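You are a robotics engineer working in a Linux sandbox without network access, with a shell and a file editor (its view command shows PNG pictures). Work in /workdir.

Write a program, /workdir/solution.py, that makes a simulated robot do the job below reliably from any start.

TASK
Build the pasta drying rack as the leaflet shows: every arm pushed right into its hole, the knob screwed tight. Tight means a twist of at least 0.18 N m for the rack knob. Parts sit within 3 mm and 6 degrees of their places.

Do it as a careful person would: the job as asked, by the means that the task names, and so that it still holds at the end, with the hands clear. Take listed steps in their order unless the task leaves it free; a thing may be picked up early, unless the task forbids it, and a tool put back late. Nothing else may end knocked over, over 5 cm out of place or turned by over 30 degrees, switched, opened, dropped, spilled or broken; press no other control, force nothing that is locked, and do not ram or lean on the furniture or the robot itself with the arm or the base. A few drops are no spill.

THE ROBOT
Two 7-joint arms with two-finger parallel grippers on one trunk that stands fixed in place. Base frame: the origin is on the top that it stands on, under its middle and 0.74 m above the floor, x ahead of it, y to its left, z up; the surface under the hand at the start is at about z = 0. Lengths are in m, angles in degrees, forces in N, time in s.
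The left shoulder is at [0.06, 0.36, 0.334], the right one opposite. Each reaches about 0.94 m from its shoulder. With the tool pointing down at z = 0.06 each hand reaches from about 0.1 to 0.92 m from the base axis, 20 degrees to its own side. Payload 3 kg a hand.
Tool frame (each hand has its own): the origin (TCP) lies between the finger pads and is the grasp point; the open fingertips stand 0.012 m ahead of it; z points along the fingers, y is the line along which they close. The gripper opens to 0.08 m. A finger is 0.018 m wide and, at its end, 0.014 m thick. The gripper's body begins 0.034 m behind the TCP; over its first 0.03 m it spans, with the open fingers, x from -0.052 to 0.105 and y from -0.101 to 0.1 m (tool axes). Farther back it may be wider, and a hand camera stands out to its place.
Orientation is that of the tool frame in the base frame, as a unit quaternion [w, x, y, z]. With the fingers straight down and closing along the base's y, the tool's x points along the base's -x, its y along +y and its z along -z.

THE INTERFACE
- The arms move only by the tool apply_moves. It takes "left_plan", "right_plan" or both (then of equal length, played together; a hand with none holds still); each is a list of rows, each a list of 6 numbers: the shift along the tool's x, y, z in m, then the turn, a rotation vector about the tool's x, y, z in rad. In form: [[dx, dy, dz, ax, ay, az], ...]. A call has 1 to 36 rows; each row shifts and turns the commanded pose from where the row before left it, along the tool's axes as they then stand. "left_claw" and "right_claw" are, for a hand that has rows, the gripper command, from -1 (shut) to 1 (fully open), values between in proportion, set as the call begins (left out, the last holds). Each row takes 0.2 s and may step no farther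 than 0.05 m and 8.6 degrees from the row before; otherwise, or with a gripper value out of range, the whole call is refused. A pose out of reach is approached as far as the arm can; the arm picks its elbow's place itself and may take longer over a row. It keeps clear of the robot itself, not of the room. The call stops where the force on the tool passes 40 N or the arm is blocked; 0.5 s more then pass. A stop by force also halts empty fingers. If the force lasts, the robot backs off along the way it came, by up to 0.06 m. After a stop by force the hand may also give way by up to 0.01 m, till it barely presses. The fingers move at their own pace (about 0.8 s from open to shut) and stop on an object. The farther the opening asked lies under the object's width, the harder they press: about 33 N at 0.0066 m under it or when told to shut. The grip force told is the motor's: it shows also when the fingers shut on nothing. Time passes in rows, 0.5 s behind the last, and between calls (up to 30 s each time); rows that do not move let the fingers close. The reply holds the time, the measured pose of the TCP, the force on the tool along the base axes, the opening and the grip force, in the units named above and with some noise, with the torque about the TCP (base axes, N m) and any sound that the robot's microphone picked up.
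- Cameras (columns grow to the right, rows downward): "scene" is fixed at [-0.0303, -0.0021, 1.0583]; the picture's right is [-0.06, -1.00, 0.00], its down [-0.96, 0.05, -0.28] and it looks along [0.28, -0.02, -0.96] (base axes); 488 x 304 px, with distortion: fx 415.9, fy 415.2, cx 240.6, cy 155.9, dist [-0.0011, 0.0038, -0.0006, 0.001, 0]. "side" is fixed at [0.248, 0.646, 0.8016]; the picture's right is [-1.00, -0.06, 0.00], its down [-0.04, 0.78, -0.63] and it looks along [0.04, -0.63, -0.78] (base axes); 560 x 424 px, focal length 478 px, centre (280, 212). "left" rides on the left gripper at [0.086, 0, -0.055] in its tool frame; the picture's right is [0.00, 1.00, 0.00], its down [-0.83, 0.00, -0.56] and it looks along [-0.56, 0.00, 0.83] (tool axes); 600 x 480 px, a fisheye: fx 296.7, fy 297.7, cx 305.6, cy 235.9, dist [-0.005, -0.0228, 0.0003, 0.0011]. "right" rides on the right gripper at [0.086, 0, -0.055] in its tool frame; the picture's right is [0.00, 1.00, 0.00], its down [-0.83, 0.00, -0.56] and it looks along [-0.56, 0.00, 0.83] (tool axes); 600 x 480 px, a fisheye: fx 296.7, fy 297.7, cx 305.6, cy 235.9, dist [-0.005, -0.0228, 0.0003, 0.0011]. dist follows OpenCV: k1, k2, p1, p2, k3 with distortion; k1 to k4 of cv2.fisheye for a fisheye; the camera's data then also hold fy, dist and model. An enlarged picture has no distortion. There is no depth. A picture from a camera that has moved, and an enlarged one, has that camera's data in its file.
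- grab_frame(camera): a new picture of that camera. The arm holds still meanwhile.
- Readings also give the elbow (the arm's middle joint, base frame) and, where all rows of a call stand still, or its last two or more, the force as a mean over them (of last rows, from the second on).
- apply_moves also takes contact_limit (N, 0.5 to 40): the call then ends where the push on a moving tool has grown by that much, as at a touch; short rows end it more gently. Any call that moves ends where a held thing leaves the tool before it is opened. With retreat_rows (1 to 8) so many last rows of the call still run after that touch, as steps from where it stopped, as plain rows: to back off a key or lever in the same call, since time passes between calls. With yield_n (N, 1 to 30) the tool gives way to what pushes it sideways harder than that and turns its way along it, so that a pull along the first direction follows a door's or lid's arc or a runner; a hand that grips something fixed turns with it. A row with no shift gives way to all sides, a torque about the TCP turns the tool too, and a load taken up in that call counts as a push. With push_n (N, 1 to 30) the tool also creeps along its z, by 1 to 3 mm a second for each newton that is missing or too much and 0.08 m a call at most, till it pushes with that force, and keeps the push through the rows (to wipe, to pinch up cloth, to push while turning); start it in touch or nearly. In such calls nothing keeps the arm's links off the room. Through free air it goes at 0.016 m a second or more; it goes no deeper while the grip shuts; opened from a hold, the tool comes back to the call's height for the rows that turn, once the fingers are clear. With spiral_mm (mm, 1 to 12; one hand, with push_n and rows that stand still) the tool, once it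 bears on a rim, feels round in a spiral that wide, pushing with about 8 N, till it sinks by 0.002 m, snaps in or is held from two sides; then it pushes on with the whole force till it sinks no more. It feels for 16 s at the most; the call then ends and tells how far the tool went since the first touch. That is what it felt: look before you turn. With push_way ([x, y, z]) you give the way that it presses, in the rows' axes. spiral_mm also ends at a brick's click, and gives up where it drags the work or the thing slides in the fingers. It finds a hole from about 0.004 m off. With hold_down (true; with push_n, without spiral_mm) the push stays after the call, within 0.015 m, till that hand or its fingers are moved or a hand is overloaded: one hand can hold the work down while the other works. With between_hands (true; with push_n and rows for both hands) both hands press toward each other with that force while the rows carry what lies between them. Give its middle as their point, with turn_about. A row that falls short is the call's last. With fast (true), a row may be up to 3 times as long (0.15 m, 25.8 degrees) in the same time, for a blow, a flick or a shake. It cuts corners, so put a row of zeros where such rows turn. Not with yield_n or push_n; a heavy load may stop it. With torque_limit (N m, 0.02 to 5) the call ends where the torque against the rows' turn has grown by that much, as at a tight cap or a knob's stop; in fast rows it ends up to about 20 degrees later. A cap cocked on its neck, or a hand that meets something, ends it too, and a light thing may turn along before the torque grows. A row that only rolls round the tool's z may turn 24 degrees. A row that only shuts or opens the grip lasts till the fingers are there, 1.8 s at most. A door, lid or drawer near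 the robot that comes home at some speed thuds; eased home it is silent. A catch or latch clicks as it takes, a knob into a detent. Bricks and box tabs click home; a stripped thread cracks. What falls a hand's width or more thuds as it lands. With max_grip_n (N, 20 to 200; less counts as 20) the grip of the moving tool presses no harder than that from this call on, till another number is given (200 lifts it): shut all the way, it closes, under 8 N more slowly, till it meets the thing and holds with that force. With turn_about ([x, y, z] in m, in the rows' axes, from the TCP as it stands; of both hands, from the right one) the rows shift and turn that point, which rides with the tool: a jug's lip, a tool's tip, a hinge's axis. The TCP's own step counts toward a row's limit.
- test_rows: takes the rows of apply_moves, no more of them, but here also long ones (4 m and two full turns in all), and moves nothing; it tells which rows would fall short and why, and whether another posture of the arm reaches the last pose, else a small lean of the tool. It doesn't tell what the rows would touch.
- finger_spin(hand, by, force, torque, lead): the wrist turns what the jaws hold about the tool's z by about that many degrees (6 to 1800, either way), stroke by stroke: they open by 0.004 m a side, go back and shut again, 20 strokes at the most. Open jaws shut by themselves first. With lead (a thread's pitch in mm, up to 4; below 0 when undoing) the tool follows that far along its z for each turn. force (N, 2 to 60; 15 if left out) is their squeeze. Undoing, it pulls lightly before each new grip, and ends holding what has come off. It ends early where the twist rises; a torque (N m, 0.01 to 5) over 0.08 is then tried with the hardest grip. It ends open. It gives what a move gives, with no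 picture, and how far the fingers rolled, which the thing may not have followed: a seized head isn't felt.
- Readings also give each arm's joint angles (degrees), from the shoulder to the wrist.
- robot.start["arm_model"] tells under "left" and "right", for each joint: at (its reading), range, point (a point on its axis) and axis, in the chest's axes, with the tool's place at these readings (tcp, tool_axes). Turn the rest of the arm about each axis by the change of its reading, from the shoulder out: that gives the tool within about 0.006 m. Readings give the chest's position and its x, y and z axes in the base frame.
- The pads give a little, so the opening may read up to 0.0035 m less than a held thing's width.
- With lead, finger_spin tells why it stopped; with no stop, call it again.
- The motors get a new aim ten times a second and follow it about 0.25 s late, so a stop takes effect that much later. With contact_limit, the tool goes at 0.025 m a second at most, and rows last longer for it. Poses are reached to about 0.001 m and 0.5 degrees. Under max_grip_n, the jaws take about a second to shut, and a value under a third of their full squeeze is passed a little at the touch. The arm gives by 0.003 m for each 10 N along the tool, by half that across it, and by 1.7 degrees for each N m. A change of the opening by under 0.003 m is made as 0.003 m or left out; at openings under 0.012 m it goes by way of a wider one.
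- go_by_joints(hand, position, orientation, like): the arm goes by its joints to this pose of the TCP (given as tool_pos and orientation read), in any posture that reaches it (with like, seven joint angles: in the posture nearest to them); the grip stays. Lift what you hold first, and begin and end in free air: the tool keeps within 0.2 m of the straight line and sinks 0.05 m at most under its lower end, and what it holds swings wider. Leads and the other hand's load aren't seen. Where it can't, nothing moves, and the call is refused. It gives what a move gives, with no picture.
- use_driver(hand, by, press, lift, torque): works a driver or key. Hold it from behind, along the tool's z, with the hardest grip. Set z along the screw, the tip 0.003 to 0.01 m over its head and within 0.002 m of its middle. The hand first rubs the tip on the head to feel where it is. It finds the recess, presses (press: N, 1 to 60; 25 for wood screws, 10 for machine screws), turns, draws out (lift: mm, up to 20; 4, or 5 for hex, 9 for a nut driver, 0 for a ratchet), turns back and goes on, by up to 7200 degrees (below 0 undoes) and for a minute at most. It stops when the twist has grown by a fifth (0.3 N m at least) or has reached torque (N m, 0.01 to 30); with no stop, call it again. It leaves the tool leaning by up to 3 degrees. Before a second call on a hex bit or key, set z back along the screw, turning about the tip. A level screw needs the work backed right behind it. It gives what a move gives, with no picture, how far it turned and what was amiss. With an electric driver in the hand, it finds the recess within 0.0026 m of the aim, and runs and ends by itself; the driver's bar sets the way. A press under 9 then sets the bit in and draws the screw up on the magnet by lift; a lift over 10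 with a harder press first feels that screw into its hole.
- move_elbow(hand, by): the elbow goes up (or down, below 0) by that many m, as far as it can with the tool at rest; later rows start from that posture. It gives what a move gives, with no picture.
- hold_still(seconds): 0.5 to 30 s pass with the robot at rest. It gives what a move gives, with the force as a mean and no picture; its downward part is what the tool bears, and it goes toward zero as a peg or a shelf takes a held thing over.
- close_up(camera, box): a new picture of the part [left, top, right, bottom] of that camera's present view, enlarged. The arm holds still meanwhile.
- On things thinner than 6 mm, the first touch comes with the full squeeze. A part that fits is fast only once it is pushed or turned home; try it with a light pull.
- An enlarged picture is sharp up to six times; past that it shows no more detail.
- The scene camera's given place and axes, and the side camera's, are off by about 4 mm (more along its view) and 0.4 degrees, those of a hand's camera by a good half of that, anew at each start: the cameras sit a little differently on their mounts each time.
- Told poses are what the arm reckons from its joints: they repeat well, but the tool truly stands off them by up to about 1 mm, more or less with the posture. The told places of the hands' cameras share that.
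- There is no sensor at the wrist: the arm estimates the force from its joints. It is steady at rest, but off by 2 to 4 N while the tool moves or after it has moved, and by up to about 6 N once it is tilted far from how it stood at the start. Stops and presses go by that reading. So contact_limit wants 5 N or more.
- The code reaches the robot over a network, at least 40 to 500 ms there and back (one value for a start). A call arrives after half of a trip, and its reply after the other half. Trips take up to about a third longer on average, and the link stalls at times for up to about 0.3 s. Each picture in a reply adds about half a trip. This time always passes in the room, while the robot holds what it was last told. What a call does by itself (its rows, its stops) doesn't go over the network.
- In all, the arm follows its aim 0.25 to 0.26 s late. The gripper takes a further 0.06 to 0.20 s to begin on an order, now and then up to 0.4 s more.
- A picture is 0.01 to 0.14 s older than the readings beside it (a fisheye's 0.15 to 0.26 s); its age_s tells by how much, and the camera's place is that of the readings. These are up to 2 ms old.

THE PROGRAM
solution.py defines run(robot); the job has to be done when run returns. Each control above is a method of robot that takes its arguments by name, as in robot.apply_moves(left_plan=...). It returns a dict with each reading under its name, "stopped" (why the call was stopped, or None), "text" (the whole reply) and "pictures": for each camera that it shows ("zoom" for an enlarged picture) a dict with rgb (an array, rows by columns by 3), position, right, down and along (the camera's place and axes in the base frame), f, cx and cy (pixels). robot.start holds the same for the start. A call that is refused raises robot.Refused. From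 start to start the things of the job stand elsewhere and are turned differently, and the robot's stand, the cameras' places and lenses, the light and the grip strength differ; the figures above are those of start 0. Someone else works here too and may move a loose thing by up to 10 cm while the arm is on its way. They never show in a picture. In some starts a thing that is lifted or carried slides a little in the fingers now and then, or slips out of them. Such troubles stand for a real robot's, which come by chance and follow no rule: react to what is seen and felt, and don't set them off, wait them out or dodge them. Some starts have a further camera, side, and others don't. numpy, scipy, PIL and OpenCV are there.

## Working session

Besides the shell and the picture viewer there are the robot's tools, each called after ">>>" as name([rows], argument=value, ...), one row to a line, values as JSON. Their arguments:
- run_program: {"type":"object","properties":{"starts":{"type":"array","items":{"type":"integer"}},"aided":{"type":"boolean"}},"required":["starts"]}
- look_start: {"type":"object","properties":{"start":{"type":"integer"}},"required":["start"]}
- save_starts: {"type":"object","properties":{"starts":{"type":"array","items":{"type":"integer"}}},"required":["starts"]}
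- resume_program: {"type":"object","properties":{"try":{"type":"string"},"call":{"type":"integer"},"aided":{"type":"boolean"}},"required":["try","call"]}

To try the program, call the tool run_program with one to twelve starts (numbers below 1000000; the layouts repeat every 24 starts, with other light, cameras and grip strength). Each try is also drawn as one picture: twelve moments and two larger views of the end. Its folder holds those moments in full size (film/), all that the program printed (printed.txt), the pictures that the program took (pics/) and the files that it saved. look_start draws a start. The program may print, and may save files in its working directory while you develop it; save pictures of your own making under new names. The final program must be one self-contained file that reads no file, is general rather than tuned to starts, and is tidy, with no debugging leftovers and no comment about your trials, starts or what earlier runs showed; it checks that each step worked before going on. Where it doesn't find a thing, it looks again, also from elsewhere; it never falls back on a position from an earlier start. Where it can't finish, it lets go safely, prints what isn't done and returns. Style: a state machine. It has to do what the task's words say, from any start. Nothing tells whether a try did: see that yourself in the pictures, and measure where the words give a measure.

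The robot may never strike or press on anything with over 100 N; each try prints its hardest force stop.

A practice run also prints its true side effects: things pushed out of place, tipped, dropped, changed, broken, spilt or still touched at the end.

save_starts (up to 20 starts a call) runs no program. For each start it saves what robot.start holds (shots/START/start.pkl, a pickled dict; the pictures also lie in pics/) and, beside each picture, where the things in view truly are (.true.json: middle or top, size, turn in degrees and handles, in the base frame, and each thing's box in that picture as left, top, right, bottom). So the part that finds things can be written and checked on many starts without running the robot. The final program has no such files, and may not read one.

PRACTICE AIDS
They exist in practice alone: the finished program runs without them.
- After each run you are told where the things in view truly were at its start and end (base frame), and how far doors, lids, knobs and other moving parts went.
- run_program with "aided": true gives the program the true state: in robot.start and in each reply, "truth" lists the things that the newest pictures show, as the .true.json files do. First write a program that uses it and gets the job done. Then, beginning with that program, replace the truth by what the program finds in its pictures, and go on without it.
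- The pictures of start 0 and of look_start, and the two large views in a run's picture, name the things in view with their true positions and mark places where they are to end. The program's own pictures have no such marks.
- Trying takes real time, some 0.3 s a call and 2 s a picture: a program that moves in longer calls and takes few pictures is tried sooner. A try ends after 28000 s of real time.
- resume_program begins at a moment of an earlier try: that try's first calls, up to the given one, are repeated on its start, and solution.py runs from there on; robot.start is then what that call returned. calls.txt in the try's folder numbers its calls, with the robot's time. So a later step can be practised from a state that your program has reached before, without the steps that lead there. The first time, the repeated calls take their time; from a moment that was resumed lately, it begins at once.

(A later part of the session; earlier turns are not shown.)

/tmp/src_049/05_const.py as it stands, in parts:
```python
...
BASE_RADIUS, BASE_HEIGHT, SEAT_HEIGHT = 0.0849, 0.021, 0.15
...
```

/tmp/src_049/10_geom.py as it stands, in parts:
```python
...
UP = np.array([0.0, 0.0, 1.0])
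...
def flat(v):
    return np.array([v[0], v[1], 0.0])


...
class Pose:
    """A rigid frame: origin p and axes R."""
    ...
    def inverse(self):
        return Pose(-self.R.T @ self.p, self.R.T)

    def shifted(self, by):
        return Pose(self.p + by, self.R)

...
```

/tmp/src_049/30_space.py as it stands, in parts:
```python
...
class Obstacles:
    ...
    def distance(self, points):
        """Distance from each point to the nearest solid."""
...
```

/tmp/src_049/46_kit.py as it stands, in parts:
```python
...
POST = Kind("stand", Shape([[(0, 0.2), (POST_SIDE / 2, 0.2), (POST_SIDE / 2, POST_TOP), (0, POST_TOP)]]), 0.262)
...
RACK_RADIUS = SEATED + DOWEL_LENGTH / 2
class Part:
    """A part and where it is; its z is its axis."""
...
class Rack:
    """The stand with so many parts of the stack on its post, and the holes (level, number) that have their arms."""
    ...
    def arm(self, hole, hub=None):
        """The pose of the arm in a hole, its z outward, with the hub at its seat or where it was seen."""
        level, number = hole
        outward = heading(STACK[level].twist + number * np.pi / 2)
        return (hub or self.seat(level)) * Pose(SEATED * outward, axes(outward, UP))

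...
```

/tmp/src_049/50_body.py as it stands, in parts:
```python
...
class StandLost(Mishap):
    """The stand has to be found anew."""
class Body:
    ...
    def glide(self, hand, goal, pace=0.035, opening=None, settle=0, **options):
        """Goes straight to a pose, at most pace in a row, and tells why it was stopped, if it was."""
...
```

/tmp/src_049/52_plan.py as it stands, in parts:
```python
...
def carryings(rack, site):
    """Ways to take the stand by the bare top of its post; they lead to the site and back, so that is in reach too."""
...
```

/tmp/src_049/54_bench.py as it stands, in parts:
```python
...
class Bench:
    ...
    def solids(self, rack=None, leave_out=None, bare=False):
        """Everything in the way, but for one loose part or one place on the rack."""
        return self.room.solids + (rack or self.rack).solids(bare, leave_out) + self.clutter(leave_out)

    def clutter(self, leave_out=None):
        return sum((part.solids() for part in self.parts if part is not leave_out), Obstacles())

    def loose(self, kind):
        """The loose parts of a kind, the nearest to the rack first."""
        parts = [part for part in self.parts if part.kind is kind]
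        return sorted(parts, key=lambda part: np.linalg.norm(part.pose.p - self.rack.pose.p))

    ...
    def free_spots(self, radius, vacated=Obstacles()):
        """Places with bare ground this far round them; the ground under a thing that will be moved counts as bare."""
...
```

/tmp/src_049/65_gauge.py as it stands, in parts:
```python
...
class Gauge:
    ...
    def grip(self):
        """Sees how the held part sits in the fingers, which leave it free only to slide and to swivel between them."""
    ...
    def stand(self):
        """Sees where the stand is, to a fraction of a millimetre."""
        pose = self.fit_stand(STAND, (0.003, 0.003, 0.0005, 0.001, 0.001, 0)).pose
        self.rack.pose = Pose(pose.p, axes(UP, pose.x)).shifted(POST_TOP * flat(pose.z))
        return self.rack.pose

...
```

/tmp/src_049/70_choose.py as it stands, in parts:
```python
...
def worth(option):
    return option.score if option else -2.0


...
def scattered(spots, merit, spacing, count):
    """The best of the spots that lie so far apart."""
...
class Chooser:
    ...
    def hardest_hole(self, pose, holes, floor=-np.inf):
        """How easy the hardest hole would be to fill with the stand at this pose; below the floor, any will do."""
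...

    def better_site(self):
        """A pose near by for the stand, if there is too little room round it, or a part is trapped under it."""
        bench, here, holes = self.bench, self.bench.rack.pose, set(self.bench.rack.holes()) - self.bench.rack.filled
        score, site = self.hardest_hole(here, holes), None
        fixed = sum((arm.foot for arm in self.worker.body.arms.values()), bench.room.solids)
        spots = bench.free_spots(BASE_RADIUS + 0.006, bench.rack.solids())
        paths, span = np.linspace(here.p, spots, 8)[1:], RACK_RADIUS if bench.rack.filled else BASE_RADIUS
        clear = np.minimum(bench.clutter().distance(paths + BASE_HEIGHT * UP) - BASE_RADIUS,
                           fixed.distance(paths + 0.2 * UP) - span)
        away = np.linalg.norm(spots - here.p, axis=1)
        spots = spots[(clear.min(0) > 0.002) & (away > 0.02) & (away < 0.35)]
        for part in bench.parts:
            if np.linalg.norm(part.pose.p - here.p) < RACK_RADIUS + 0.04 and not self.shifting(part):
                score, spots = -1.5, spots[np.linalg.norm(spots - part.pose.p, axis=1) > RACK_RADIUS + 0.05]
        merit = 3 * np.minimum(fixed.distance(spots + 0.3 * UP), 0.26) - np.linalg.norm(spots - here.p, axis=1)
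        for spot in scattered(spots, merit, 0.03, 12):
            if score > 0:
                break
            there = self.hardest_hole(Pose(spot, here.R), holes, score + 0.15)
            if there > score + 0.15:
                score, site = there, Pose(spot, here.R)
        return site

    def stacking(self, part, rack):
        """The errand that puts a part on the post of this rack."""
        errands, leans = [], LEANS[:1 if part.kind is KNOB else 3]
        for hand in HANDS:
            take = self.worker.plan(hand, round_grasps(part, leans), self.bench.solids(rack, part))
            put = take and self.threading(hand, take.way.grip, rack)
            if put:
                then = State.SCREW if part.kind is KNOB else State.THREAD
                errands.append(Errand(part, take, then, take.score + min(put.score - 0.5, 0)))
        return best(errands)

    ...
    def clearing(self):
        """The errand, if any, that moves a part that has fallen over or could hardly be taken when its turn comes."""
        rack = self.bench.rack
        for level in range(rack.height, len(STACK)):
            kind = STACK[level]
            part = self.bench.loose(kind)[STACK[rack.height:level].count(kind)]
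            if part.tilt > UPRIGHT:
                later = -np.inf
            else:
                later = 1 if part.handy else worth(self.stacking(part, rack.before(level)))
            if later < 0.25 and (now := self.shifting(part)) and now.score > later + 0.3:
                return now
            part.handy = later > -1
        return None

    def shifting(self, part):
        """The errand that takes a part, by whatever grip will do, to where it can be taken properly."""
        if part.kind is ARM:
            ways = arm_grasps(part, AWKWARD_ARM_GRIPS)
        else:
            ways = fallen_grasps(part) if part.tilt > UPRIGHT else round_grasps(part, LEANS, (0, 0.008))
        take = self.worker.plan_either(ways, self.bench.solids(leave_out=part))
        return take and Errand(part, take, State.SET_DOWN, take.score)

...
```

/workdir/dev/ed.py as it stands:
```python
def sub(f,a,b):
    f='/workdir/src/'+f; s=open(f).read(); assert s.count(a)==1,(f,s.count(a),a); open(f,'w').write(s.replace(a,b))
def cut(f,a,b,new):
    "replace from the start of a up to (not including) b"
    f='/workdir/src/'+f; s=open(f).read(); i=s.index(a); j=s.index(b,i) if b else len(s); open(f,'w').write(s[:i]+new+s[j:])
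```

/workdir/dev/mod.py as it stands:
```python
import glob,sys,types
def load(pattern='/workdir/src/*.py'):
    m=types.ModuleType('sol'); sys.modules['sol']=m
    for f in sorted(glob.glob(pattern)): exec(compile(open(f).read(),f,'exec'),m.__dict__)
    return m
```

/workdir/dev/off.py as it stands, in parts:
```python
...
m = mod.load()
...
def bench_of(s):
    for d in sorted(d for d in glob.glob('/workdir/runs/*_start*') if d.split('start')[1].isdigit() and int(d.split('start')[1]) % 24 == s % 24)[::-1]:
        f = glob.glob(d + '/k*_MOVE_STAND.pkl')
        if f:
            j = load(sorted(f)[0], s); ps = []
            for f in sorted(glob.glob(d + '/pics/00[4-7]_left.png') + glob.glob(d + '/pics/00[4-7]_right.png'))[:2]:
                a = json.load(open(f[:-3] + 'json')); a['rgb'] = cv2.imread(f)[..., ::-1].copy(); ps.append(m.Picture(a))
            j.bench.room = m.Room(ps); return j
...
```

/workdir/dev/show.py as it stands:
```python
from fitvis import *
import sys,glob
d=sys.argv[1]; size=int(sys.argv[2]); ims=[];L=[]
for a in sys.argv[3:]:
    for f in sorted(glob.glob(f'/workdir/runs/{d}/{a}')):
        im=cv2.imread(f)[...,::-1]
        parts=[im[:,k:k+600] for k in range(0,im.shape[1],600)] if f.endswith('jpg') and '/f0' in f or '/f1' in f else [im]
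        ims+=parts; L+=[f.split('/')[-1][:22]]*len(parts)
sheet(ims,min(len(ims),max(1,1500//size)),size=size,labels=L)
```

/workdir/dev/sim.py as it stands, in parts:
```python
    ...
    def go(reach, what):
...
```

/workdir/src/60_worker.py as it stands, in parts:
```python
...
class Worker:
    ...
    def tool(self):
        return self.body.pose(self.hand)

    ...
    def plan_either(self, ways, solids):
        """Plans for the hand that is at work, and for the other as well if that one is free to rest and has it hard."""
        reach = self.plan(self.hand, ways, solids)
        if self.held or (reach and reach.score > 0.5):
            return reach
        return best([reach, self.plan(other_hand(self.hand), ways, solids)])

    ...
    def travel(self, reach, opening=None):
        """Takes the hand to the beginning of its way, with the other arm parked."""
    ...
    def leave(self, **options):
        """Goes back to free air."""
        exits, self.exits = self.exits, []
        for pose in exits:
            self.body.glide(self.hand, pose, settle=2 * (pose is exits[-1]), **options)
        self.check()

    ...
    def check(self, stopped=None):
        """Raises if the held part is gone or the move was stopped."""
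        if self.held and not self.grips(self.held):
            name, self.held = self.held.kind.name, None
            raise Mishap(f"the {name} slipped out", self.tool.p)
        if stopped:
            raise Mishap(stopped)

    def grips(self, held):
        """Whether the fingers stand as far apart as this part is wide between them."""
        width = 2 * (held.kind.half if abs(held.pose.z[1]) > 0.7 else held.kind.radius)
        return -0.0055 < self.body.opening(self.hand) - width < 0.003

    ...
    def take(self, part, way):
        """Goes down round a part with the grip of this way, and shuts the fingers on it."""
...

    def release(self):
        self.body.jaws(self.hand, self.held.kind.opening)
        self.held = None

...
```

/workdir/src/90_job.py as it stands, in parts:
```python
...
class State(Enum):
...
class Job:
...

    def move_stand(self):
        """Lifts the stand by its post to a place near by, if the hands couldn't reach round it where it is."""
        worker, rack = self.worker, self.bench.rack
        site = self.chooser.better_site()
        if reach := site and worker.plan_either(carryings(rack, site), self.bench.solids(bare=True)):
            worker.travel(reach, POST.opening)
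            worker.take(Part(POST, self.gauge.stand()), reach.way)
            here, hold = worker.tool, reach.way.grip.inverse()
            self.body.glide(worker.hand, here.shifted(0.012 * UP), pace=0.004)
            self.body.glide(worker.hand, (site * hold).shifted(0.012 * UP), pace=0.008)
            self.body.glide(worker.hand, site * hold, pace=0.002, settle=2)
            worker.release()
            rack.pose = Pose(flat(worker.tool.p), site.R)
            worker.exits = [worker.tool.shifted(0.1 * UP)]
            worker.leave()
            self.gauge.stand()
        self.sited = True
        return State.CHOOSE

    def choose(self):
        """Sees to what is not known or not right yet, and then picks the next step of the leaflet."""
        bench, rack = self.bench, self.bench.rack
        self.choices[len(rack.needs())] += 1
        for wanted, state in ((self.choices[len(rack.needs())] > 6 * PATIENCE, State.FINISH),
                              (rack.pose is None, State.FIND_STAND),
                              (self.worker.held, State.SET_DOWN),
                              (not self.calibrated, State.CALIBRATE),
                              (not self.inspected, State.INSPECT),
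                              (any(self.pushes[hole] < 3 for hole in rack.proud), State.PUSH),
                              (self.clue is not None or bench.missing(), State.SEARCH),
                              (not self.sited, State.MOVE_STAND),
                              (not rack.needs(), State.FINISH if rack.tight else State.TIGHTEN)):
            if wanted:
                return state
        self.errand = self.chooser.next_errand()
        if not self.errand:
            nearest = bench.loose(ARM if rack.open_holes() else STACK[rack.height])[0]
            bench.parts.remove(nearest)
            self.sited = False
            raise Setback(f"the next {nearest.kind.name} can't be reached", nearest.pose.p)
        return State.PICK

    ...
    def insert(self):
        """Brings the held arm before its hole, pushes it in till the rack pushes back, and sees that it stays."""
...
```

View /workdir/dev/v.png

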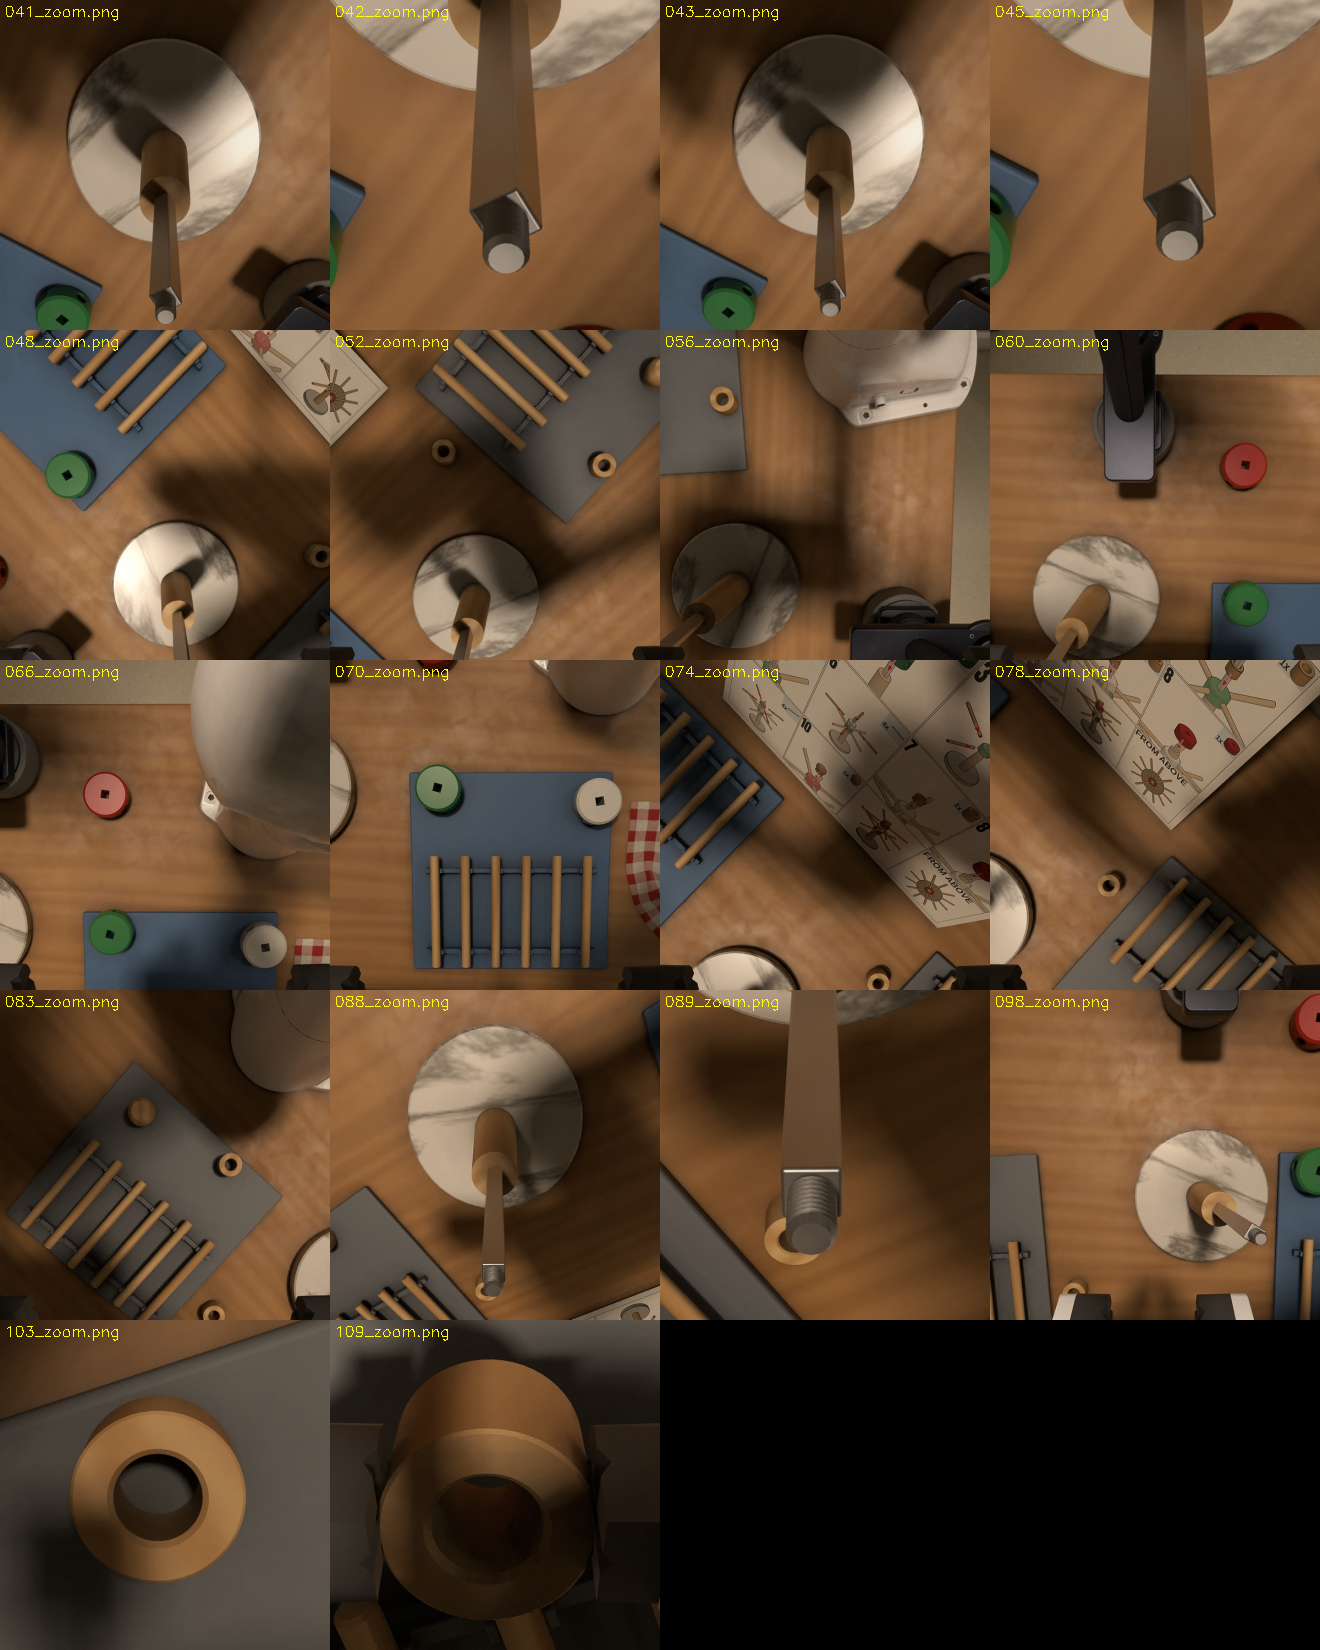

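```bash
cd /workdir && ./py - <<'P'
from ed import *
cut('90_job.py', '    def move_stand(self):', '    def choose(self):', '''    def move_stand(self):
        """Lifts the stand by its post to a place near by, if the hands couldn't reach round it where it is."""
        worker, rack = self.worker, self.bench.rack
        site = self.chooser.better_site()
        if reach := site and worker.plan_either(carryings(rack, site), self.bench.solids(bare=True)):
            worker.travel(reach, POST.opening)
            try:
                worker.take(Part(POST, self.gauge.stand()), reach.way)
                worker.carry(site * reach.way.grip.inverse())
            except Setback as trouble:
                raise StandLost(str(trouble)) from trouble
            rack.pose = Pose(flat(worker.tool.p), site.R)
            worker.leave()
            self.gauge.stand()
        for part in self.bench.parts:
            part.handy = False
        self.sited = True
        return State.CHOOSE

''')
sub('60_worker.py', '''    def release(self):
''', '''    def carry(self, goal):
        """Lifts what is held just clear of the table, puts it down with the tool at this pose, and lets go."""
        for pose, pace in ((self.tool.shifted(0.012 * UP), 0.004), (goal.shifted(0.012 * UP), 0.008), (goal, 0.002)):
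            stopped = self.body.glide(self.hand, pose, pace=pace, settle=2 * (pose is goal))
            if stopped or not self.grips(self.held):
                break
        self.exits = [self.tool.shifted(0.1 * UP)]
        self.release()
        self.check(stopped)

    def release(self):
''')
cut('70_choose.py', '    def better_site(self):', '    def stacking(self', '''    def trapped(self, parts, pose):
        """Those of the parts that no hand could take with the rack at this pose."""
        rack = Rack(pose, self.bench.rack.height, self.bench.rack.filled)
        return [part for part in parts if np.linalg.norm(part.pose.p - pose.p) < 0.35 and not self.shifting(part, rack)]

    def better_site(self):
        """A pose near by for the stand, if there is too little room round it, or it keeps the hands from a part."""
        bench, here, holes = self.bench, self.bench.rack.pose, set(self.bench.rack.holes()) - self.bench.rack.filled
        trapped = self.trapped(bench.parts, here)
        score, site = min(self.hardest_hole(here, holes), 1) - 1.5 * len(trapped), None
        fixed = sum((arm.foot for arm in self.worker.body.arms.values()), bench.room.solids)
        spots = bench.free_spots(BASE_RADIUS + 0.006, bench.rack.solids())
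        paths, span = np.linspace(here.p, spots, 8)[1:], RACK_RADIUS if bench.rack.filled else BASE_RADIUS
        clear = np.minimum(bench.clutter().distance(paths + BASE_HEIGHT * UP) - BASE_RADIUS,
                           fixed.distance(paths + 0.2 * UP) - span)
        away = np.linalg.norm(spots - here.p, axis=1)
        spots = spots[(clear.min(0) > 0.002) & (away > 0.02) & (away < 0.35)]
        merit = 3 * np.minimum(fixed.distance(spots + 0.3 * UP), 0.26) - np.linalg.norm(spots - here.p, axis=1)
        merit += sum(3 * np.minimum(np.linalg.norm(spots - part.pose.p, axis=1), 0.3) for part in trapped)
        for spot in scattered(spots, merit, 0.03, 12):
            if score > 0:
                break
            pose = Pose(spot, here.R)
            there = min(self.hardest_hole(pose, holes, score + 0.15), 1)
            if there > score + 0.15 and (there := there - 1.5 * len(self.trapped(bench.parts, pose))) > score + 0.15:
                score, site = there, pose
        return site

''')
sub('70_choose.py', '''    def shifting(self, part):''', '''    def shifting(self, part, rack=None):''')
sub('70_choose.py', '''self.bench.solids(leave_out=part))
        return take and''', '''self.bench.solids(rack, part))
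        return take and''')
sub('70_choose.py', '''            if later < 0.25 and (now := self.shifting(part)) and now.score > later + 0.3:
''', '''            if later < 0.25 and (now := self.shifting(part)) and now.score > later + np.clip(later + 0.3, 0, 0.3):
''')
P
dev/build.sh; grep -n "def solids" -A3 src/54_bench.py; (./py dev/sim.py 1 0 1 2 3 4 5 6 7 8 9 10 11 > /tmp/sim_a.txt 2>&1 &) ; timeout 570 ./py dev/sim.py 1 22 23 21 20 19 18 17 16 15 14 13 12 > /tmp/sim_b.txt 2>&1; cat /tmp/sim_a.txt /tmp/sim_b.txt | cut -c1-420
```

```text
14:    def solids(self, rack=None, leave_out=None, bare=False):
15-        """Everything in the way, but for one loose part or one place on the rack."""
16-        return self.room.solids + (rack or self.rack).solids(bare, leave_out) + self.clutter(leave_out)
17-
0 OK 50s stage gre[0.03,0.1,]r>[ 0.42 -0.54]tilt10; stage spa[,0.21,-0.2,]l>[0.5  0.47]; stage red[0.2,,0.24]r>[ 0.5  -0.47]; stage kno[,0.2,,-0.41]l>[0.5  0.25] | low [(-0.91, 'take gre[0.03,0.1,]r'), (-0.49, 'take kno[,0.2,,-0.41]l'), (-0.11, 'take whi[0.2,,0.33]r')]
1 OK 42s stage spa[,0.31,-0.13]r>[ 0.5  -0.48]; stage red[0.21,0.36]r>[ 0.53 -0.35]; stage kno[,0.25,-0.35]l>[0.5  0.47] | low [(0.04, 'take red[0.21,0.36]r'), (0.13, 'take whi[0.07,0.21]r'), (0.36, 'take kno[,0.25,-0.35]l')]
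2 OK 71s stand [ 0.342 -0.159]->[ 0.368 -0.145]; stage kno[,0.25,-0.51]r>[ 0.43 -0.61] | low [(-0.58, 'take arm[,0.37,-0.36]r'), (-0.15, 'take arm[,0.38,-0.4,]r'), (0.16, 'take red[0.05,0.18]r')]
3 OK 57s stage whi[0.19,0.4,]l>[0.48 0.52]tilt10; stage red[0.06,0.22]r>[ 0.51 -0.4 ]; stage kno[,0.25,-0.31]l>[0.51 0.41] | low [(-0.62, 'take whi[0.19,0.4,]l'), (-0.55, 'take red[0.06,0.22]r'), (-0.11, 'set whi[0.19,0.4,]l')]
4 OK 91s stand [ 0.295 -0.132]->[ 0.32  -0.097]; stage spa[,0.35,-0.28]r>[ 0.43 -0.61]; stage kno[,0.21,-0.53]r>[ 0.38 -0.64] | low [(-0.97, 'take arm[,0.39,-0.32]l'), (-0.12, 'take whi[0.08,0.21]r'), (0.13, 'ins(2, 2)')]
5 OK 57s stage spa[,0.22,-0.23]l>[0.5  0.47]; stage kno[,0.24,-0.41]r>[ 0.48 -0.53] | low [(0.0, 'take kno[,0.24,-0.41]r'), (0.15, 'take spa[,0.26,-0.35]l'), (0.33, 'take arm[,0.38,-0.38]r')]
6 OK 51s stage spa[,0.32,-0.3,]l>[0.51 0.36]; stage spa[,0.22,-0.31]l>[0.51 0.31] | low [(-0.15, 'take arm[,0.38,-0.38]l'), (0.18, 'ins(2, 2)'), (0.31, 'take kno[,0.28,-0.54]r')]
7 OK 56s stand [ 0.243 -0.109]->[ 0.304 -0.097]; stage spa[,0.29,-0.26]l>[0.51 0.37]; stage red[0.11,0.05]l>[0.53 0.3 ]; stage kno[,0.22,-0.51]r>[ 0.5  -0.48] | low [(0.0, 'take red[0.11,0.05]l'), (0.06, 'ins(2, 2)'), (0.19, 'take kno[,0.22,-0.51]r')]
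8 OK 60s stand [ 0.268 -0.136]->[ 0.288 -0.113]; stage spa[,0.25,-0.29]l>[0.5  0.46]; stage spa[,0.19,-0.44]r>[ 0.46 -0.56]; stage kno[,0.2,,-0.54]r>[ 0.5  -0.47]; stage arm[0.34,0.12]l>[0.51 0.37] | low [(-0.88, 'take spa[,0.19,-0.44]r'), (0.1, 'take arm[0.34,0.12]l'), (0.23, 'ins(4, 2)')]
22 OK 56s stand [ 0.224 -0.052]->[ 0.256 -0.034]; stage spa[,0.23,-0.29]l>[0.5  0.48]; stage red[0.05,0.14]r>[ 0.48 -0.53]; stage kno[,0.26,-0.42]r>[ 0.53 -0.35] | low [(0.05, 'take kno[,0.26,-0.42]r'), (0.21, 'take red[0.05,0.14]r'), (0.26, 'ins(0, 3)')]
23 OK 57s stand [ 0.235 -0.164]->[ 0.304 -0.092]; stage kno[,0.23,-0.52]r>[ 0.42 -0.64] | low [(-0.09, 'take spa[,0.25,-0.4,]r'), (0.23, 'ins(4, 2)'), (0.29, 'take arm[,0.39,-0.45]r')]
21 OK 63s stand [ 0.312 -0.128]->[ 0.32  -0.097]; stage spa[,0.28,-0.26]l>[0.51 0.37]; stage kno[,0.22,-0.52]r>[ 0.43 -0.61] | low [(0.12, 'take arm[,0.39,-0.37]l'), (0.14, 'ins(2, 2)'), (0.3, 'ins(4, 2)')]
20 OK 73s stand [ 0.311 -0.119]->[ 0.368 -0.118]; stage kno[,0.27,-0.53]r>[ 0.43 -0.61] | low [(0.2, 'take arm[,0.39,-0.41]r'), (0.23, 'take arm[,0.39,-0.33]r'), (0.34, 'take gre[0.13,0.03]r')]
19 OK 62s stage kno[,0.23,-0.43]r>[ 0.48 -0.53] | low [(0.18, 'take kno[,0.23,-0.43]r'), (0.36, 'take spa[,0.25,-0.23]l'), (0.43, 'take spa[,0.36,-0.19]r')]
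18 OK 48s stage whi[0.12,0.17]r>[ 0.5  -0.47]; stage kno[,0.25,-0.38]l>[0.5  0.47] | low [(0.13, 'take spa[,0.24,-0.26]l'), (0.14, 'take whi[0.12,0.17]r'), (0.15, 'ins(2, 1)')]
17 OK 60s stand [0.282 0.076]->[0.304 0.076]; stage whi[0.25,0.43]r>[ 0.51 -0.4 ]; stage red[0.1,0.2]r>[ 0.53 -0.32]; stage kno[,0.27,-0.33]l>[0.48 0.52] | low [(-0.24, 'take whi[0.25,0.43]r'), (0.15, 'ins(2, 1)'), (0.23, 'take arm[0.39,0.44]l')]
16 OK 52s stand [ 0.293 -0.105]->[ 0.32  -0.102]; stage kno[,0.22,-0.51]r>[ 0.43 -0.61] | low [(-0.01, 'take spa[,0.24,-0.42]r'), (0.17, 'ins(2, 2)'), (0.18, 'take arm[,0.38,-0.36]r')]
15 OK 63s stand [ 0.252 -0.13 ]->[ 0.288 -0.113]; stage spa[,0.27,-0.37]r>[ 0.5  -0.47]; stage red[0.25,0.08]r>[ 0.42 -0.64]; stage kno[,0.24,-0.54]r>[ 0.5  -0.51] | low [(-0.34, 'take spa[,0.27,-0.37]r'), (-0.1, 'take arm[,0.37,-0.46]r'), (0.2, 'ins(0, 2)')]
```

```bash
cd /workdir && cat > /tmp/t70.py <<'P'
import sys; sys.path.insert(0,'/workdir/dev')
from off import *
import time
j = bench_of(22); w, c, b = j.worker, j.chooser, j.bench
here = b.rack.pose; red = b.loose(m.RED)[0]
b.parts = [red, b.loose(m.KNOB)[0]] + b.loose(m.ARM)[-4:]
b.rack = m.Rack(m.Pose((0.262, 0.004, 0), here.R), 4, m.Rack(here).holes(4))
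for k in range(3):
    t = time.time(); print('trapped', [p.kind.name for p in c.trapped(b.parts, b.rack.pose)], 'stack', m.worth(c.stacking(red, b.rack)))
    site = c.better_site(); print(site and site.p, time.time() - t)
    if site:
        r = w.plan_either(m.carryings(b.rack, site), b.solids(bare=True)); print('carry', m.worth(r), 'shift', m.worth(c.shifting(red, m.Rack(site, 4, b.rack.filled))))
P
./py /tmp/t70.py; timeout 400 ./py dev/sim.py 1 14 13 12; tail -3 /tmp/sim_a.txt
```

```text
trapped ['red hub'] stack -2.0
[ 0.368 -0.002  0.   ] 3.7682864665985107
carry 0.9415763328118937 shift -0.10879479560576663
trapped ['red hub'] stack -2.0
[ 0.368 -0.002  0.   ] 3.7554757595062256
carry 0.9416466916307098 shift 0.1805165112352829
trapped ['red hub'] stack -2.0
[ 0.368 -0.002  0.   ] 3.8494784832000732
carry 0.9416245895546274 shift -0.10899022989952564
14 OK 58s stand [ 0.247 -0.269]->[ 0.384 -0.208]; stage arm[,0.4,,-0.43]r>[ 0.58 -0.58] | low [(-0.03, 'take arm[,0.4,,-0.43]r'), (0.06, 'take spa[,0.28,-0.51]r'), (0.33, 'take arm[,0.4,,-0.47]r')]
13 OK 84s stand [ 0.22  -0.141]->[ 0.336 -0.135]; stage spa[,0.22,-0.36]l>[0.51 0.36]; stage kno[,0.25,-0.51]r>[ 0.43 -0.62] | low [(-0.61, 'take arm[,0.39,-0.37]l'), (0.16, 'take spa[,0.22,-0.36]l'), (0.17, 'ins(2, 2)')]
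12 OK 68s stage spa[,0.25,-0.17]l>[0.5  0.47]; stage kno[,0.26,-0.41]r>[ 0.48 -0.53] | low [(-0.08, 'take kno[,0.26,-0.41]r'), (-0.0, 'take spa[,0.24,-0.34]l'), (0.16, 'take red[0.05,0.12]r')]
9 OK 56s stage spa[,0.29,-0.17]l>[0.5  0.47]; stage kno[,0.22,-0.44]l>[0.51 0.36] | low [(0.19, 'take kno[,0.22,-0.44]l'), (0.2, 'ins(2, 2)'), (0.25, 'take arm[,0.39,-0.43]r')]
10 OK 50s stage spa[,0.23,-0.16]l>[0.5  0.47]; stage red[0.23,0.31]r>[ 0.48 -0.53]; stage kno[,0.25,-0.41]r>[ 0.51 -0.36] | low [(-0.08, 'take kno[,0.25,-0.41]r'), (0.23, 'take spa[,0.25,-0.33]l'), (0.39, 'ins(2, 1)')]
11 OK 52s stand [ 0.242 -0.102]->[ 0.288 -0.079]; stage spa[,0.21,-0.3,]l>[0.51 0.35]; stage kno[,0.25,-0.46]r>[ 0.46 -0.56] | low [(0.12, 'take kno[,0.25,-0.46]r'), (0.21, 'ins(0, 3)'), (0.28, 'take spa[,0.21,-0.3,]l')]
```

```bash
cd /workdir && cat src/44_fit.py; grep -n -B4 -A26 'enter False' runs/050_start80/log.txt | cut -c1-170 | head -60
```

```text
# ---------------------------------------------------------------- fitting shapes to pictures


class Trace:
    """A shape's outline in one picture, and how it moves with small shifts and turns along the given axes."""

    def __init__(self, picture, shape, pose, along, others):
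        points, tangents = shape.outline(pose.inverse()(picture.frame.p))
        points, tangents = pose(points), tangents @ pose.R.T
        self.total = len(points)
        seen = picture.shows(points, others)
        points, tangents = points[seen], tangents[seen]
        self.picture, self.points, self.pixels = picture, points, picture.project(points)
        slope = np.stack([picture.project(points + step) - self.pixels for step in 1e-5 * np.eye(3)], -1) / 1e-5
        self.normals = unit(np.einsum("nij,nj->ni", slope, tangents)[:, ::-1] * (1, -1) + 1e-12)
        lever = np.stack([np.cross(axis, points - pose.p) for axis in along.T], -1)
        self.motion = np.concatenate([slope @ along, slope @ lever], 2)
        self.across = np.einsum("ni,nik->nk", self.normals, self.motion)


class Fit:
    """Finds the pose of a shape near a guess; spread is the guess's doubt in shift and turn along the axes."""

    def __init__(self, pictures, shape, guess, spread, along=None, others=None):
        self.pictures, self.shape, self.others = pictures, shape, others
        self.guess = self.pose = guess
        self.spread = np.maximum(spread, 1e-6)
        self.along = np.eye(3) if along is None else along
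        self.quality = self.ends = self.seen = 0.0
        self.covariance = np.diag(self.spread ** 2)

    def _traces(self):
        traces = [Trace(picture, self.shape, self.pose, self.along, self.others) for picture in self.pictures]
        return [trace for trace in traces if len(trace.points) >= 8]

    def offset(self):
        shift, turn = self.pose.p - self.guess.p, rotvec(self.pose.R @ self.guess.R.T)
        return np.concatenate([shift @ self.along, turn @ self.along])

    def _step(self, step):
        self.pose = self.pose.turned(self.along @ step[3:]).shifted(self.along @ step[:3])

    def search(self, count=1500):
        """A population of poses climbs onto the edges, first blurred and then ever sharper."""
        rng = np.random.default_rng(0)
        for doubt in (1.0, 0.3):
            traces = self._traces()
            if not traces:
                break
            motion = np.vstack([trace.across for trace in traces])
            stiffness = motion.T @ motion / len(motion)
            reach = doubt * np.sqrt(np.trace(stiffness * np.outer(self.spread, self.spread)))
            offset, steps = self.offset(), rng.normal(size=(count, 6)) * self.spread * doubt
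            steps[0] = 0
            for blur in [b for b in (8, 8, 5, 5, 3) if b < reach / 3] + [3, 2, 2, 1.3]:
                score = np.hstack([self._support(trace, steps, blur) for trace in traces]).mean(1)
                score -= 0.004 * (((steps + offset) / self.spread) ** 2).sum(1)
                best = steps[np.argsort(-score)[:count // 12]]
                jitter = np.linalg.cholesky(np.linalg.inv(4 * stiffness / blur ** 2 + np.diag(4 / self.spread ** 2)))
                steps = np.vstack([best, np.repeat(best, 11, 0) + rng.normal(size=(11 * len(best), 6)) @ jitter.T])
            self._step(best[0])
        return self.refine()

    @staticmethod
    def _support(trace, steps, blur):
        some = slice(None, None, len(trace.points) // 120 + 1)
        pixels = trace.pixels[some] + (steps @ trace.motion[some].reshape(-1, 6).T).reshape(len(steps), -1, 2)
        return trace.picture.edges.support(pixels, trace.normals[some], blur)

    def refine(self):
        """Draws the outline onto the nearest edges; quality is the share of it that then lies on one."""
        for reach in (4, 3, 2, 2):
            traces = self._traces()
            if not traces:
                self.quality = self.ends = self.seen = 0.0
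                break
            found = [trace.picture.edges.nearest(trace.pixels, trace.normals, reach) for trace in traces]
            miss, clear = np.hstack(found)
            motion, step = np.vstack([trace.across for trace in traces]), np.zeros(6)
            for _ in range(4):
                weight = clear / (1 + ((miss - motion @ step) / (0.4 * reach)) ** 2) ** 2 / 2
                matrix = motion.T @ (motion * weight[:, None]) + np.diag(self.spread ** -2.0)
                step = np.linalg.solve(matrix, motion.T @ (weight * miss) - self.offset() / self.spread ** 2)
            self._step(step)
            hits = clear / (1 + ((miss - motion @ step) / 1.5) ** 4)
            height = (np.vstack([trace.points for trace in traces]) - self.pose.p) @ self.pose.z
            self.quality = float(hits.mean())
            self.ends = min(np.mean(hits[end]) if end.any() else 0.0
                            for end in (height < self.shape.bottom + 0.002, height > self.shape.top - 0.002))
            self.seen = max(len(trace.points) / trace.total for trace in traces)
            self.covariance = np.linalg.inv(matrix)
        return self

    def rate(self, blur=1.3):
        """How well the outline lies on edges just as it stands."""
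        traces = self._traces()
        return float(np.hstack([self._support(t, np.zeros((1, 6)), blur) for t in traces]).mean()) if traces else 0.0


def best_spin(fits, shape):
    """The bearing of a shape with four like sides that suits best where these fits have found its round form."""
    def rate(angle):
        return sum(Fit(fit.pictures, shape, spun(fit.pose, angle), np.zeros(6), others=fit.others).rate(2)
                   for fit in fits)

    return max(np.radians(np.arange(0, 90, 2.5)), key=rate)


def spun(pose, angle):
    """The pose turned about its own axis, so that its x has this bearing."""
    return Pose(pose.p, axes(pose.z, heading(angle)))


def square_bearing(fits, shape):
    """How a shape with four like sides is turned, from fits of its round form in several views."""
    rough, doubt = best_spin(fits, shape), (0.0003, 0.0003, 0.0003, 0.001, 0.001, 0.05)
    fits = [Fit(fit.pictures, shape, spun(fit.pose, rough), doubt, others=fit.others).refine() for fit in fits]
    return rough + np.average([fit.offset()[5] for fit in fits], weights=[1 / fit.covariance[5, 5] for fit in fits])


def mount_error(fits):
    """The error of a hand camera's mount, from free fits of the stand, which truly stands upright on the table."""
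    rows = [np.eye(6, 8) / np.array([0.0015, 0.0015, 0.005, 0.004, 0.004, 0.004])[:, None]]
    misses = [np.zeros(6)]
    for fit in fits:
        camera = fit.pictures[0].frame
        lever = np.cross(camera.R.T, fit.pose.p - camera.p).T
        effect = np.block([[camera.R, lever], [np.zeros((3, 3)), camera.R]])[:5]
        arm_error = effect @ np.diag([0.0003 ** 2] * 3 + [0.0008 ** 2] * 3) @ effect.T
        weight = np.linalg.inv(np.linalg.cholesky(fit.covariance[:5, :5] + arm_error))
        rows.append(weight @ np.hstack([effect, -np.eye(5, 2)]))
        misses.append(-weight @ np.concatenate([fit.pose.p - flat(fits[0].pose.p), np.cross(UP, fit.pose.z)[:2]]))
    error = np.linalg.lstsq(np.vstack(rows), np.concatenate(misses), rcond=None)[0]
    return Pose(error[:3], rot(error[3:6]))
227-  790  593.6 c378   at right 0.51 [335.5, 4.3, 342.2] dq 1.0
228-  792  593.6 c379   fit hub q0.77 s0.85 p[288.8, -113.1, 211.8] d[-0.4, 0.4, 0.9] [-1.5, 1.8, -0.4] yaw-23.6 
229-  795  595.5 c381   fit grip q0.84 s0.91 p[277.3, -6.4, 248.8] d[-0.2, 1.1, 3.4] [-0.0, 0.6, -0.1] yaw-119.6 
230-  798  596.9 c383   fit peep q0.85 s0.46 p[288.5, -112.9, 212.0] d[-0.3, 0.1, 0.2] [0.0, 0.0, -0.1] yaw-23.7 
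231:  804  601.2 c384   enter False F [-0.4, 7.8, 0.3]
232-  807  602.6 c386   fit grip q0.77 s0.91 p[276.2, -8.4, 210.8] d[0.1, -0.5, 0.6] [0.0, 0.2, 0.2] yaw-98.6 
233-  811  604.9 c389   fit peep q0.57 s0.56 p[288.3, -113.4, 211.9] d[-0.4, -0.5, 0.1] [0.1, -0.1, -1.8] yaw-25.4 
234:  817  609.2 c390   enter False F [-1.9, 7.7, 1.7]
235-  821  610.8 c392   fit grip q0.77 s0.91 p[276.2, -8.2, 211.0] d[0.0, 0.2, -0.0] [-0.0, -0.1, -0.1] yaw33.7 
236-  825  613.1 c395   fit peep q0.47 s0.57 p[288.0, -113.6, 211.8] d[-0.6, -0.8, -0.0] [0.0, -0.0, 0.1] yaw-23.5 
237:  831  617.4 c396   enter False F [0.6, 7.2, 1.2]
238-  835  619.0 c398   fit grip q0.73 s0.91 p[276.5, -7.9, 213.5] d[-0.2, -0.2, 0.3] [-0.0, -0.1, -0.1] yaw69.8 
239-  838  621.3 c401   fit peep q0.58 s0.39 p[288.0, -113.3, 211.9] d[-0.7, -0.5, 0.1] [0.0, -0.0, 0.7] yaw-22.9 
240:  845  625.6 c402   enter False F [-0.2, 7.2, 0.5]
241-  849  627.2 c404   fit grip q0.77 s0.90 p[276.1, -7.2, 208.7] d[0.1, 0.2, -0.2] [0.0, -0.4, 0.0] yaw108.6 
242-  852  628.5 c406   fit peep q0.48 s0.49 p[287.7, -113.0, 212.0] d[-1.1, -0.3, 0.1] [0.0, -0.0, -1.6] yaw-25.2 
243:  859  632.8 c407   enter False F [-0.2, 8.6, 2.6]
244-  863  634.2 c409   fit grip q0.77 s0.92 p[278.9, -7.4, 213.3] d[-0.3, 0.3, -2.5] [0.0, -2.4, -0.3] yaw95.9 
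245-  868  636.5 c412   fit peep q0.56 s0.25 p[287.8, -113.7, 211.7] d[-0.7, -1.0, -0.2] [-0.0, -0.0, 1.4] yaw-22.2 
246:  877  640.8 c413   enter False F [-0.2, 8.3, 0.5]
247-  881  642.4 c414 SETBACK insert the arm doesn't find its hole
248-  884  644.5 c416 RECOVER -> INSERT 
249-  888  647.3 c418   at right -0.04 [337.2, -0.8, 346.4] dq 0.0
250-  889  647.3 c419   fit hub q0.78 s0.81 p[288.3, -113.9, 211.8] d[-0.1, -1.0, 0.9] [-0.0, 0.1, 0.7] yaw-22.5 
251-  893  649.1 c421   fit grip q0.82 s0.91 p[274.3, -7.4, 251.3] d[0.0, -0.2, 0.7] [-0.0, 0.1, 0.3] yaw-91.2 
252-  898  651.6 c424   fit peep q0.88 s0.30 p[287.7, -113.9, 211.5] d[-0.6, -0.2, -0.3] [-0.0, -0.0, -1.5] yaw-24.0 
253:  907  655.9 c425   enter False F [0.5, 6.9, 1.6]
254-  911  657.5 c427   fit grip q0.76 s0.93 p[275.4, -8.1, 212.2] d[0.3, 0.3, -1.3] [0.0, -1.4, -0.2] yaw97.8 
255-  916  659.8 c430   fit peep q0.86 s0.26 p[287.2, -113.6, 211.5] d[-1.2, -0.2, -0.2] [-0.0, 0.0, 0.1] yaw-22.4 
256-  922  664.1 c432   fit peep q0.78 s0.26 p[287.6, -113.3, 211.5] d[0.3, 0.5, -0.0] [-0.0, 0.0, 0.0] yaw-22.4 
257-  922  664.1 c432   enter True F [-1.0, 2.3, 0.1]
258-  931  668.4 c435   pressed [-0.3, 6.5, -0.3] -0.7
259-  936  672.6 c439   fit hub q0.72 s0.82 p[287.6, -113.7, 211.8] d[-0.7, -0.0, 0.9] [-1.7, 0.2, 0.6] yaw-22.6 
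260-  938  672.6 c440   fit arm q0.83 s0.82 p[285.6, -101.4, 211.0] d[0.2, -0.5, 0.4] [-0.8, -0.3, -0.0] yaw96.8 
261-  938  672.6 c440   arm (2, 1) True 
262-  938  672.6 c440 INSERT -> CHOOSE 
263-  939  672.6 c440 CHOOSE -> PICK arm [340.9, 200.6, 22.3] left INSERT (2, 3) score 0.64 q[16.0, 4.0, 9.0, 154.0, 12.0, 41.0, -165.0]
264-  949  685.2 c445   at left 0.48 [367.5, 201.2, 96.7] dq 1.0
265-  951  685.2 c446   fit lying q0.94 s1.00 p[340.2, 200.3, 23.7] d[1.4, 0.3, -0.6] [-0.7, -0.1, 0.0] yaw-179.4 
266-  954  689.5 c448   feel left 1.1 F [-0.2, -0.5, -1.8] off [0.5, -1.2, -1.1]
267-  955  690.7 c449   shut 0.011
268-  959  692.7 c451   fit grip q0.86 s0.95 p[364.1, 201.3, 94.5] d[-0.1, -1.2, -0.2] [0.0, -0.0, 0.1] yaw-176.4 
269-  959  692.7 c451 PICK -> INSERT 
270-  971  700.4 c455   at left 0.60 [364.7, -253.1, 299.5] dq 2.0
271-  972  700.4 c456   fit hub q0.79 s0.88 p[287.8, -113.0, 211.6] d[-0.2, 0.7, 0.8] [-1.9, 0.1, 0.3] yaw-22.9 
272-  976  702.1 c458   fit grip q0.87 s0.97 p[300.4, -220.1, 251.1] d[-0.1, 0.5, -0.0] [-0.0, 0.2, -0.0] yaw115.4 
273-  978  703.6 c460   fit peep q0.73 s0.45 p[287.2, -113.1, 211.6] d[-0.4, -0.3, -0.0] [-0.0, 0.0, -0.1] yaw-23.0 
274-  985  707.9 c462   fit peep q0.62 s0.42 p[287.7, -113.4, 211.5] d[0.5, -0.1, -0.1] [-0.1, 0.1, -0.6] yaw-23.6 
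275-  985  707.9 c462   enter True F [1.5, -0.1, -2.8]
276-  992  712.1 c465   pressed [0.7, -4.3, -2.8] 0.3
277-  998  716.3 c469   fit hub q0.78 s0.88 p[287.7, -112.4, 211.2] d[-0.3, 0.5, 0.4] [-0.5, 0.6, 0.8] yaw-22.4 
278- 1000  716.3 c470   fit arm q0.87 s0.84 p[289.0, -123.8, 210.9] d[0.0, 0.0, -0.5] [0.5, -0.1, 0.0] yaw-83.2 
279- 1000  716.3 c470   arm (2, 3) True 
```

```bash
cd /workdir && cat dev/g4.py; ./py dev/g4.py 043 044 045 050 | tail -40; ./py dev/show.py 050_start80 500 'f037[0-9]_grip.jpg' 'f038[0-9]_grip.jpg' 'f042[0-9]_grip.jpg'
```

```text
"""per insertion: changes of the grip estimate and the entries"""
import glob, re, sys, numpy as np
n = bad = 0
for run in sys.argv[1:]:
  for d in sorted(glob.glob(f'/workdir/runs/{run}_start*')):
    cur = None
    for l in open(d + '/log.txt'):
        if 'CHOOSE -> PICK arm' in l and 'INSERT' in l: cur = []; c = l.split()[2]
        elif cur is not None and 'fit grip' in l:
            m = re.search(r'(c\d+) +fit grip q([\d.]+).* d\[(.*?)\] \[(.*?)\]', l); t = eval('[' + m[3] + ']'); r = eval('[' + m[4] + ']')
            cur.append((m[1], float(m[2]), t[0], t[2], r[1]))
        elif cur is not None and ' enter ' in l: cur.append('T' if 'True' in l else 'F')
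        elif cur is not None and ('INSERT ->' in l or 'SETBACK' in l):
            fits = [x for x in cur if isinstance(x, tuple)]; n += 1; bad += 'F' in cur
            if 'F' in cur or any(abs(f[3]) > 1.6 or abs(f[4]) > 1.2 for f in fits[1:]):
                print(d[-11:], ' '.join(x if isinstance(x, str) else f'{x[0]}:q{x[1]}({x[2]},{x[3]},{x[4]})' for x in cur[:7]))
            cur = None
print(n, bad)
043_start48 c235:q0.89(0.6,-0.3,0.4) c242:q0.76(1.8,1.9,0.6) T
043_start49 c555:q0.82(-0.6,-0.5,-0.0) c560:q0.7(-0.0,-0.4,-0.0) F c565:q0.68(0.4,-0.8,-0.0) F c571:q0.66(-0.0,-0.2,-0.0) T
043_start52 c272:q0.71(-0.1,-1.7,0.0) c278:q0.84(0.2,0.1,0.0) F c284:q0.77(-0.4,-0.2,-0.0) T
043_start53 c172:q0.87(0.3,-0.0,-0.1) c178:q0.78(-1.7,2.1,-0.6) T
043_start75 c425:q0.9(-0.7,-0.1,0.2) c436:q0.77(-2.1,3.0,-0.1) T
045_start57 c590:q0.85(-0.3,0.6,-0.2) c597:q0.77(1.9,3.1,0.2) T
045_start65 c384:q0.85(-0.2,-0.1,-0.0) c390:q0.78(-0.6,1.6,0.9) F c395:q0.78(-0.0,-1.0,-2.1) T
050_start70 c323:q0.87(-0.9,0.0,0.5) c329:q0.82(0.9,0.3,-0.2) F c335:q0.8(-0.1,-0.6,-0.6) T
050_start76 c258:q0.72(-0.1,-1.4,0.0) c267:q0.73(-0.9,-0.1,0.0) F c272:q0.73(0.2,0.3,-0.0) T
050_start80 c374:q0.87(-0.1,-1.5,1.3) c381:q0.84(-0.2,3.4,0.6) F c386:q0.77(0.1,0.6,0.2) F c392:q0.77(0.0,-0.0,-0.1) F
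050_start80 c573:q0.9(-0.3,-0.7,1.1) c582:q0.74(0.6,-0.0,-1.7) T
317 6
```

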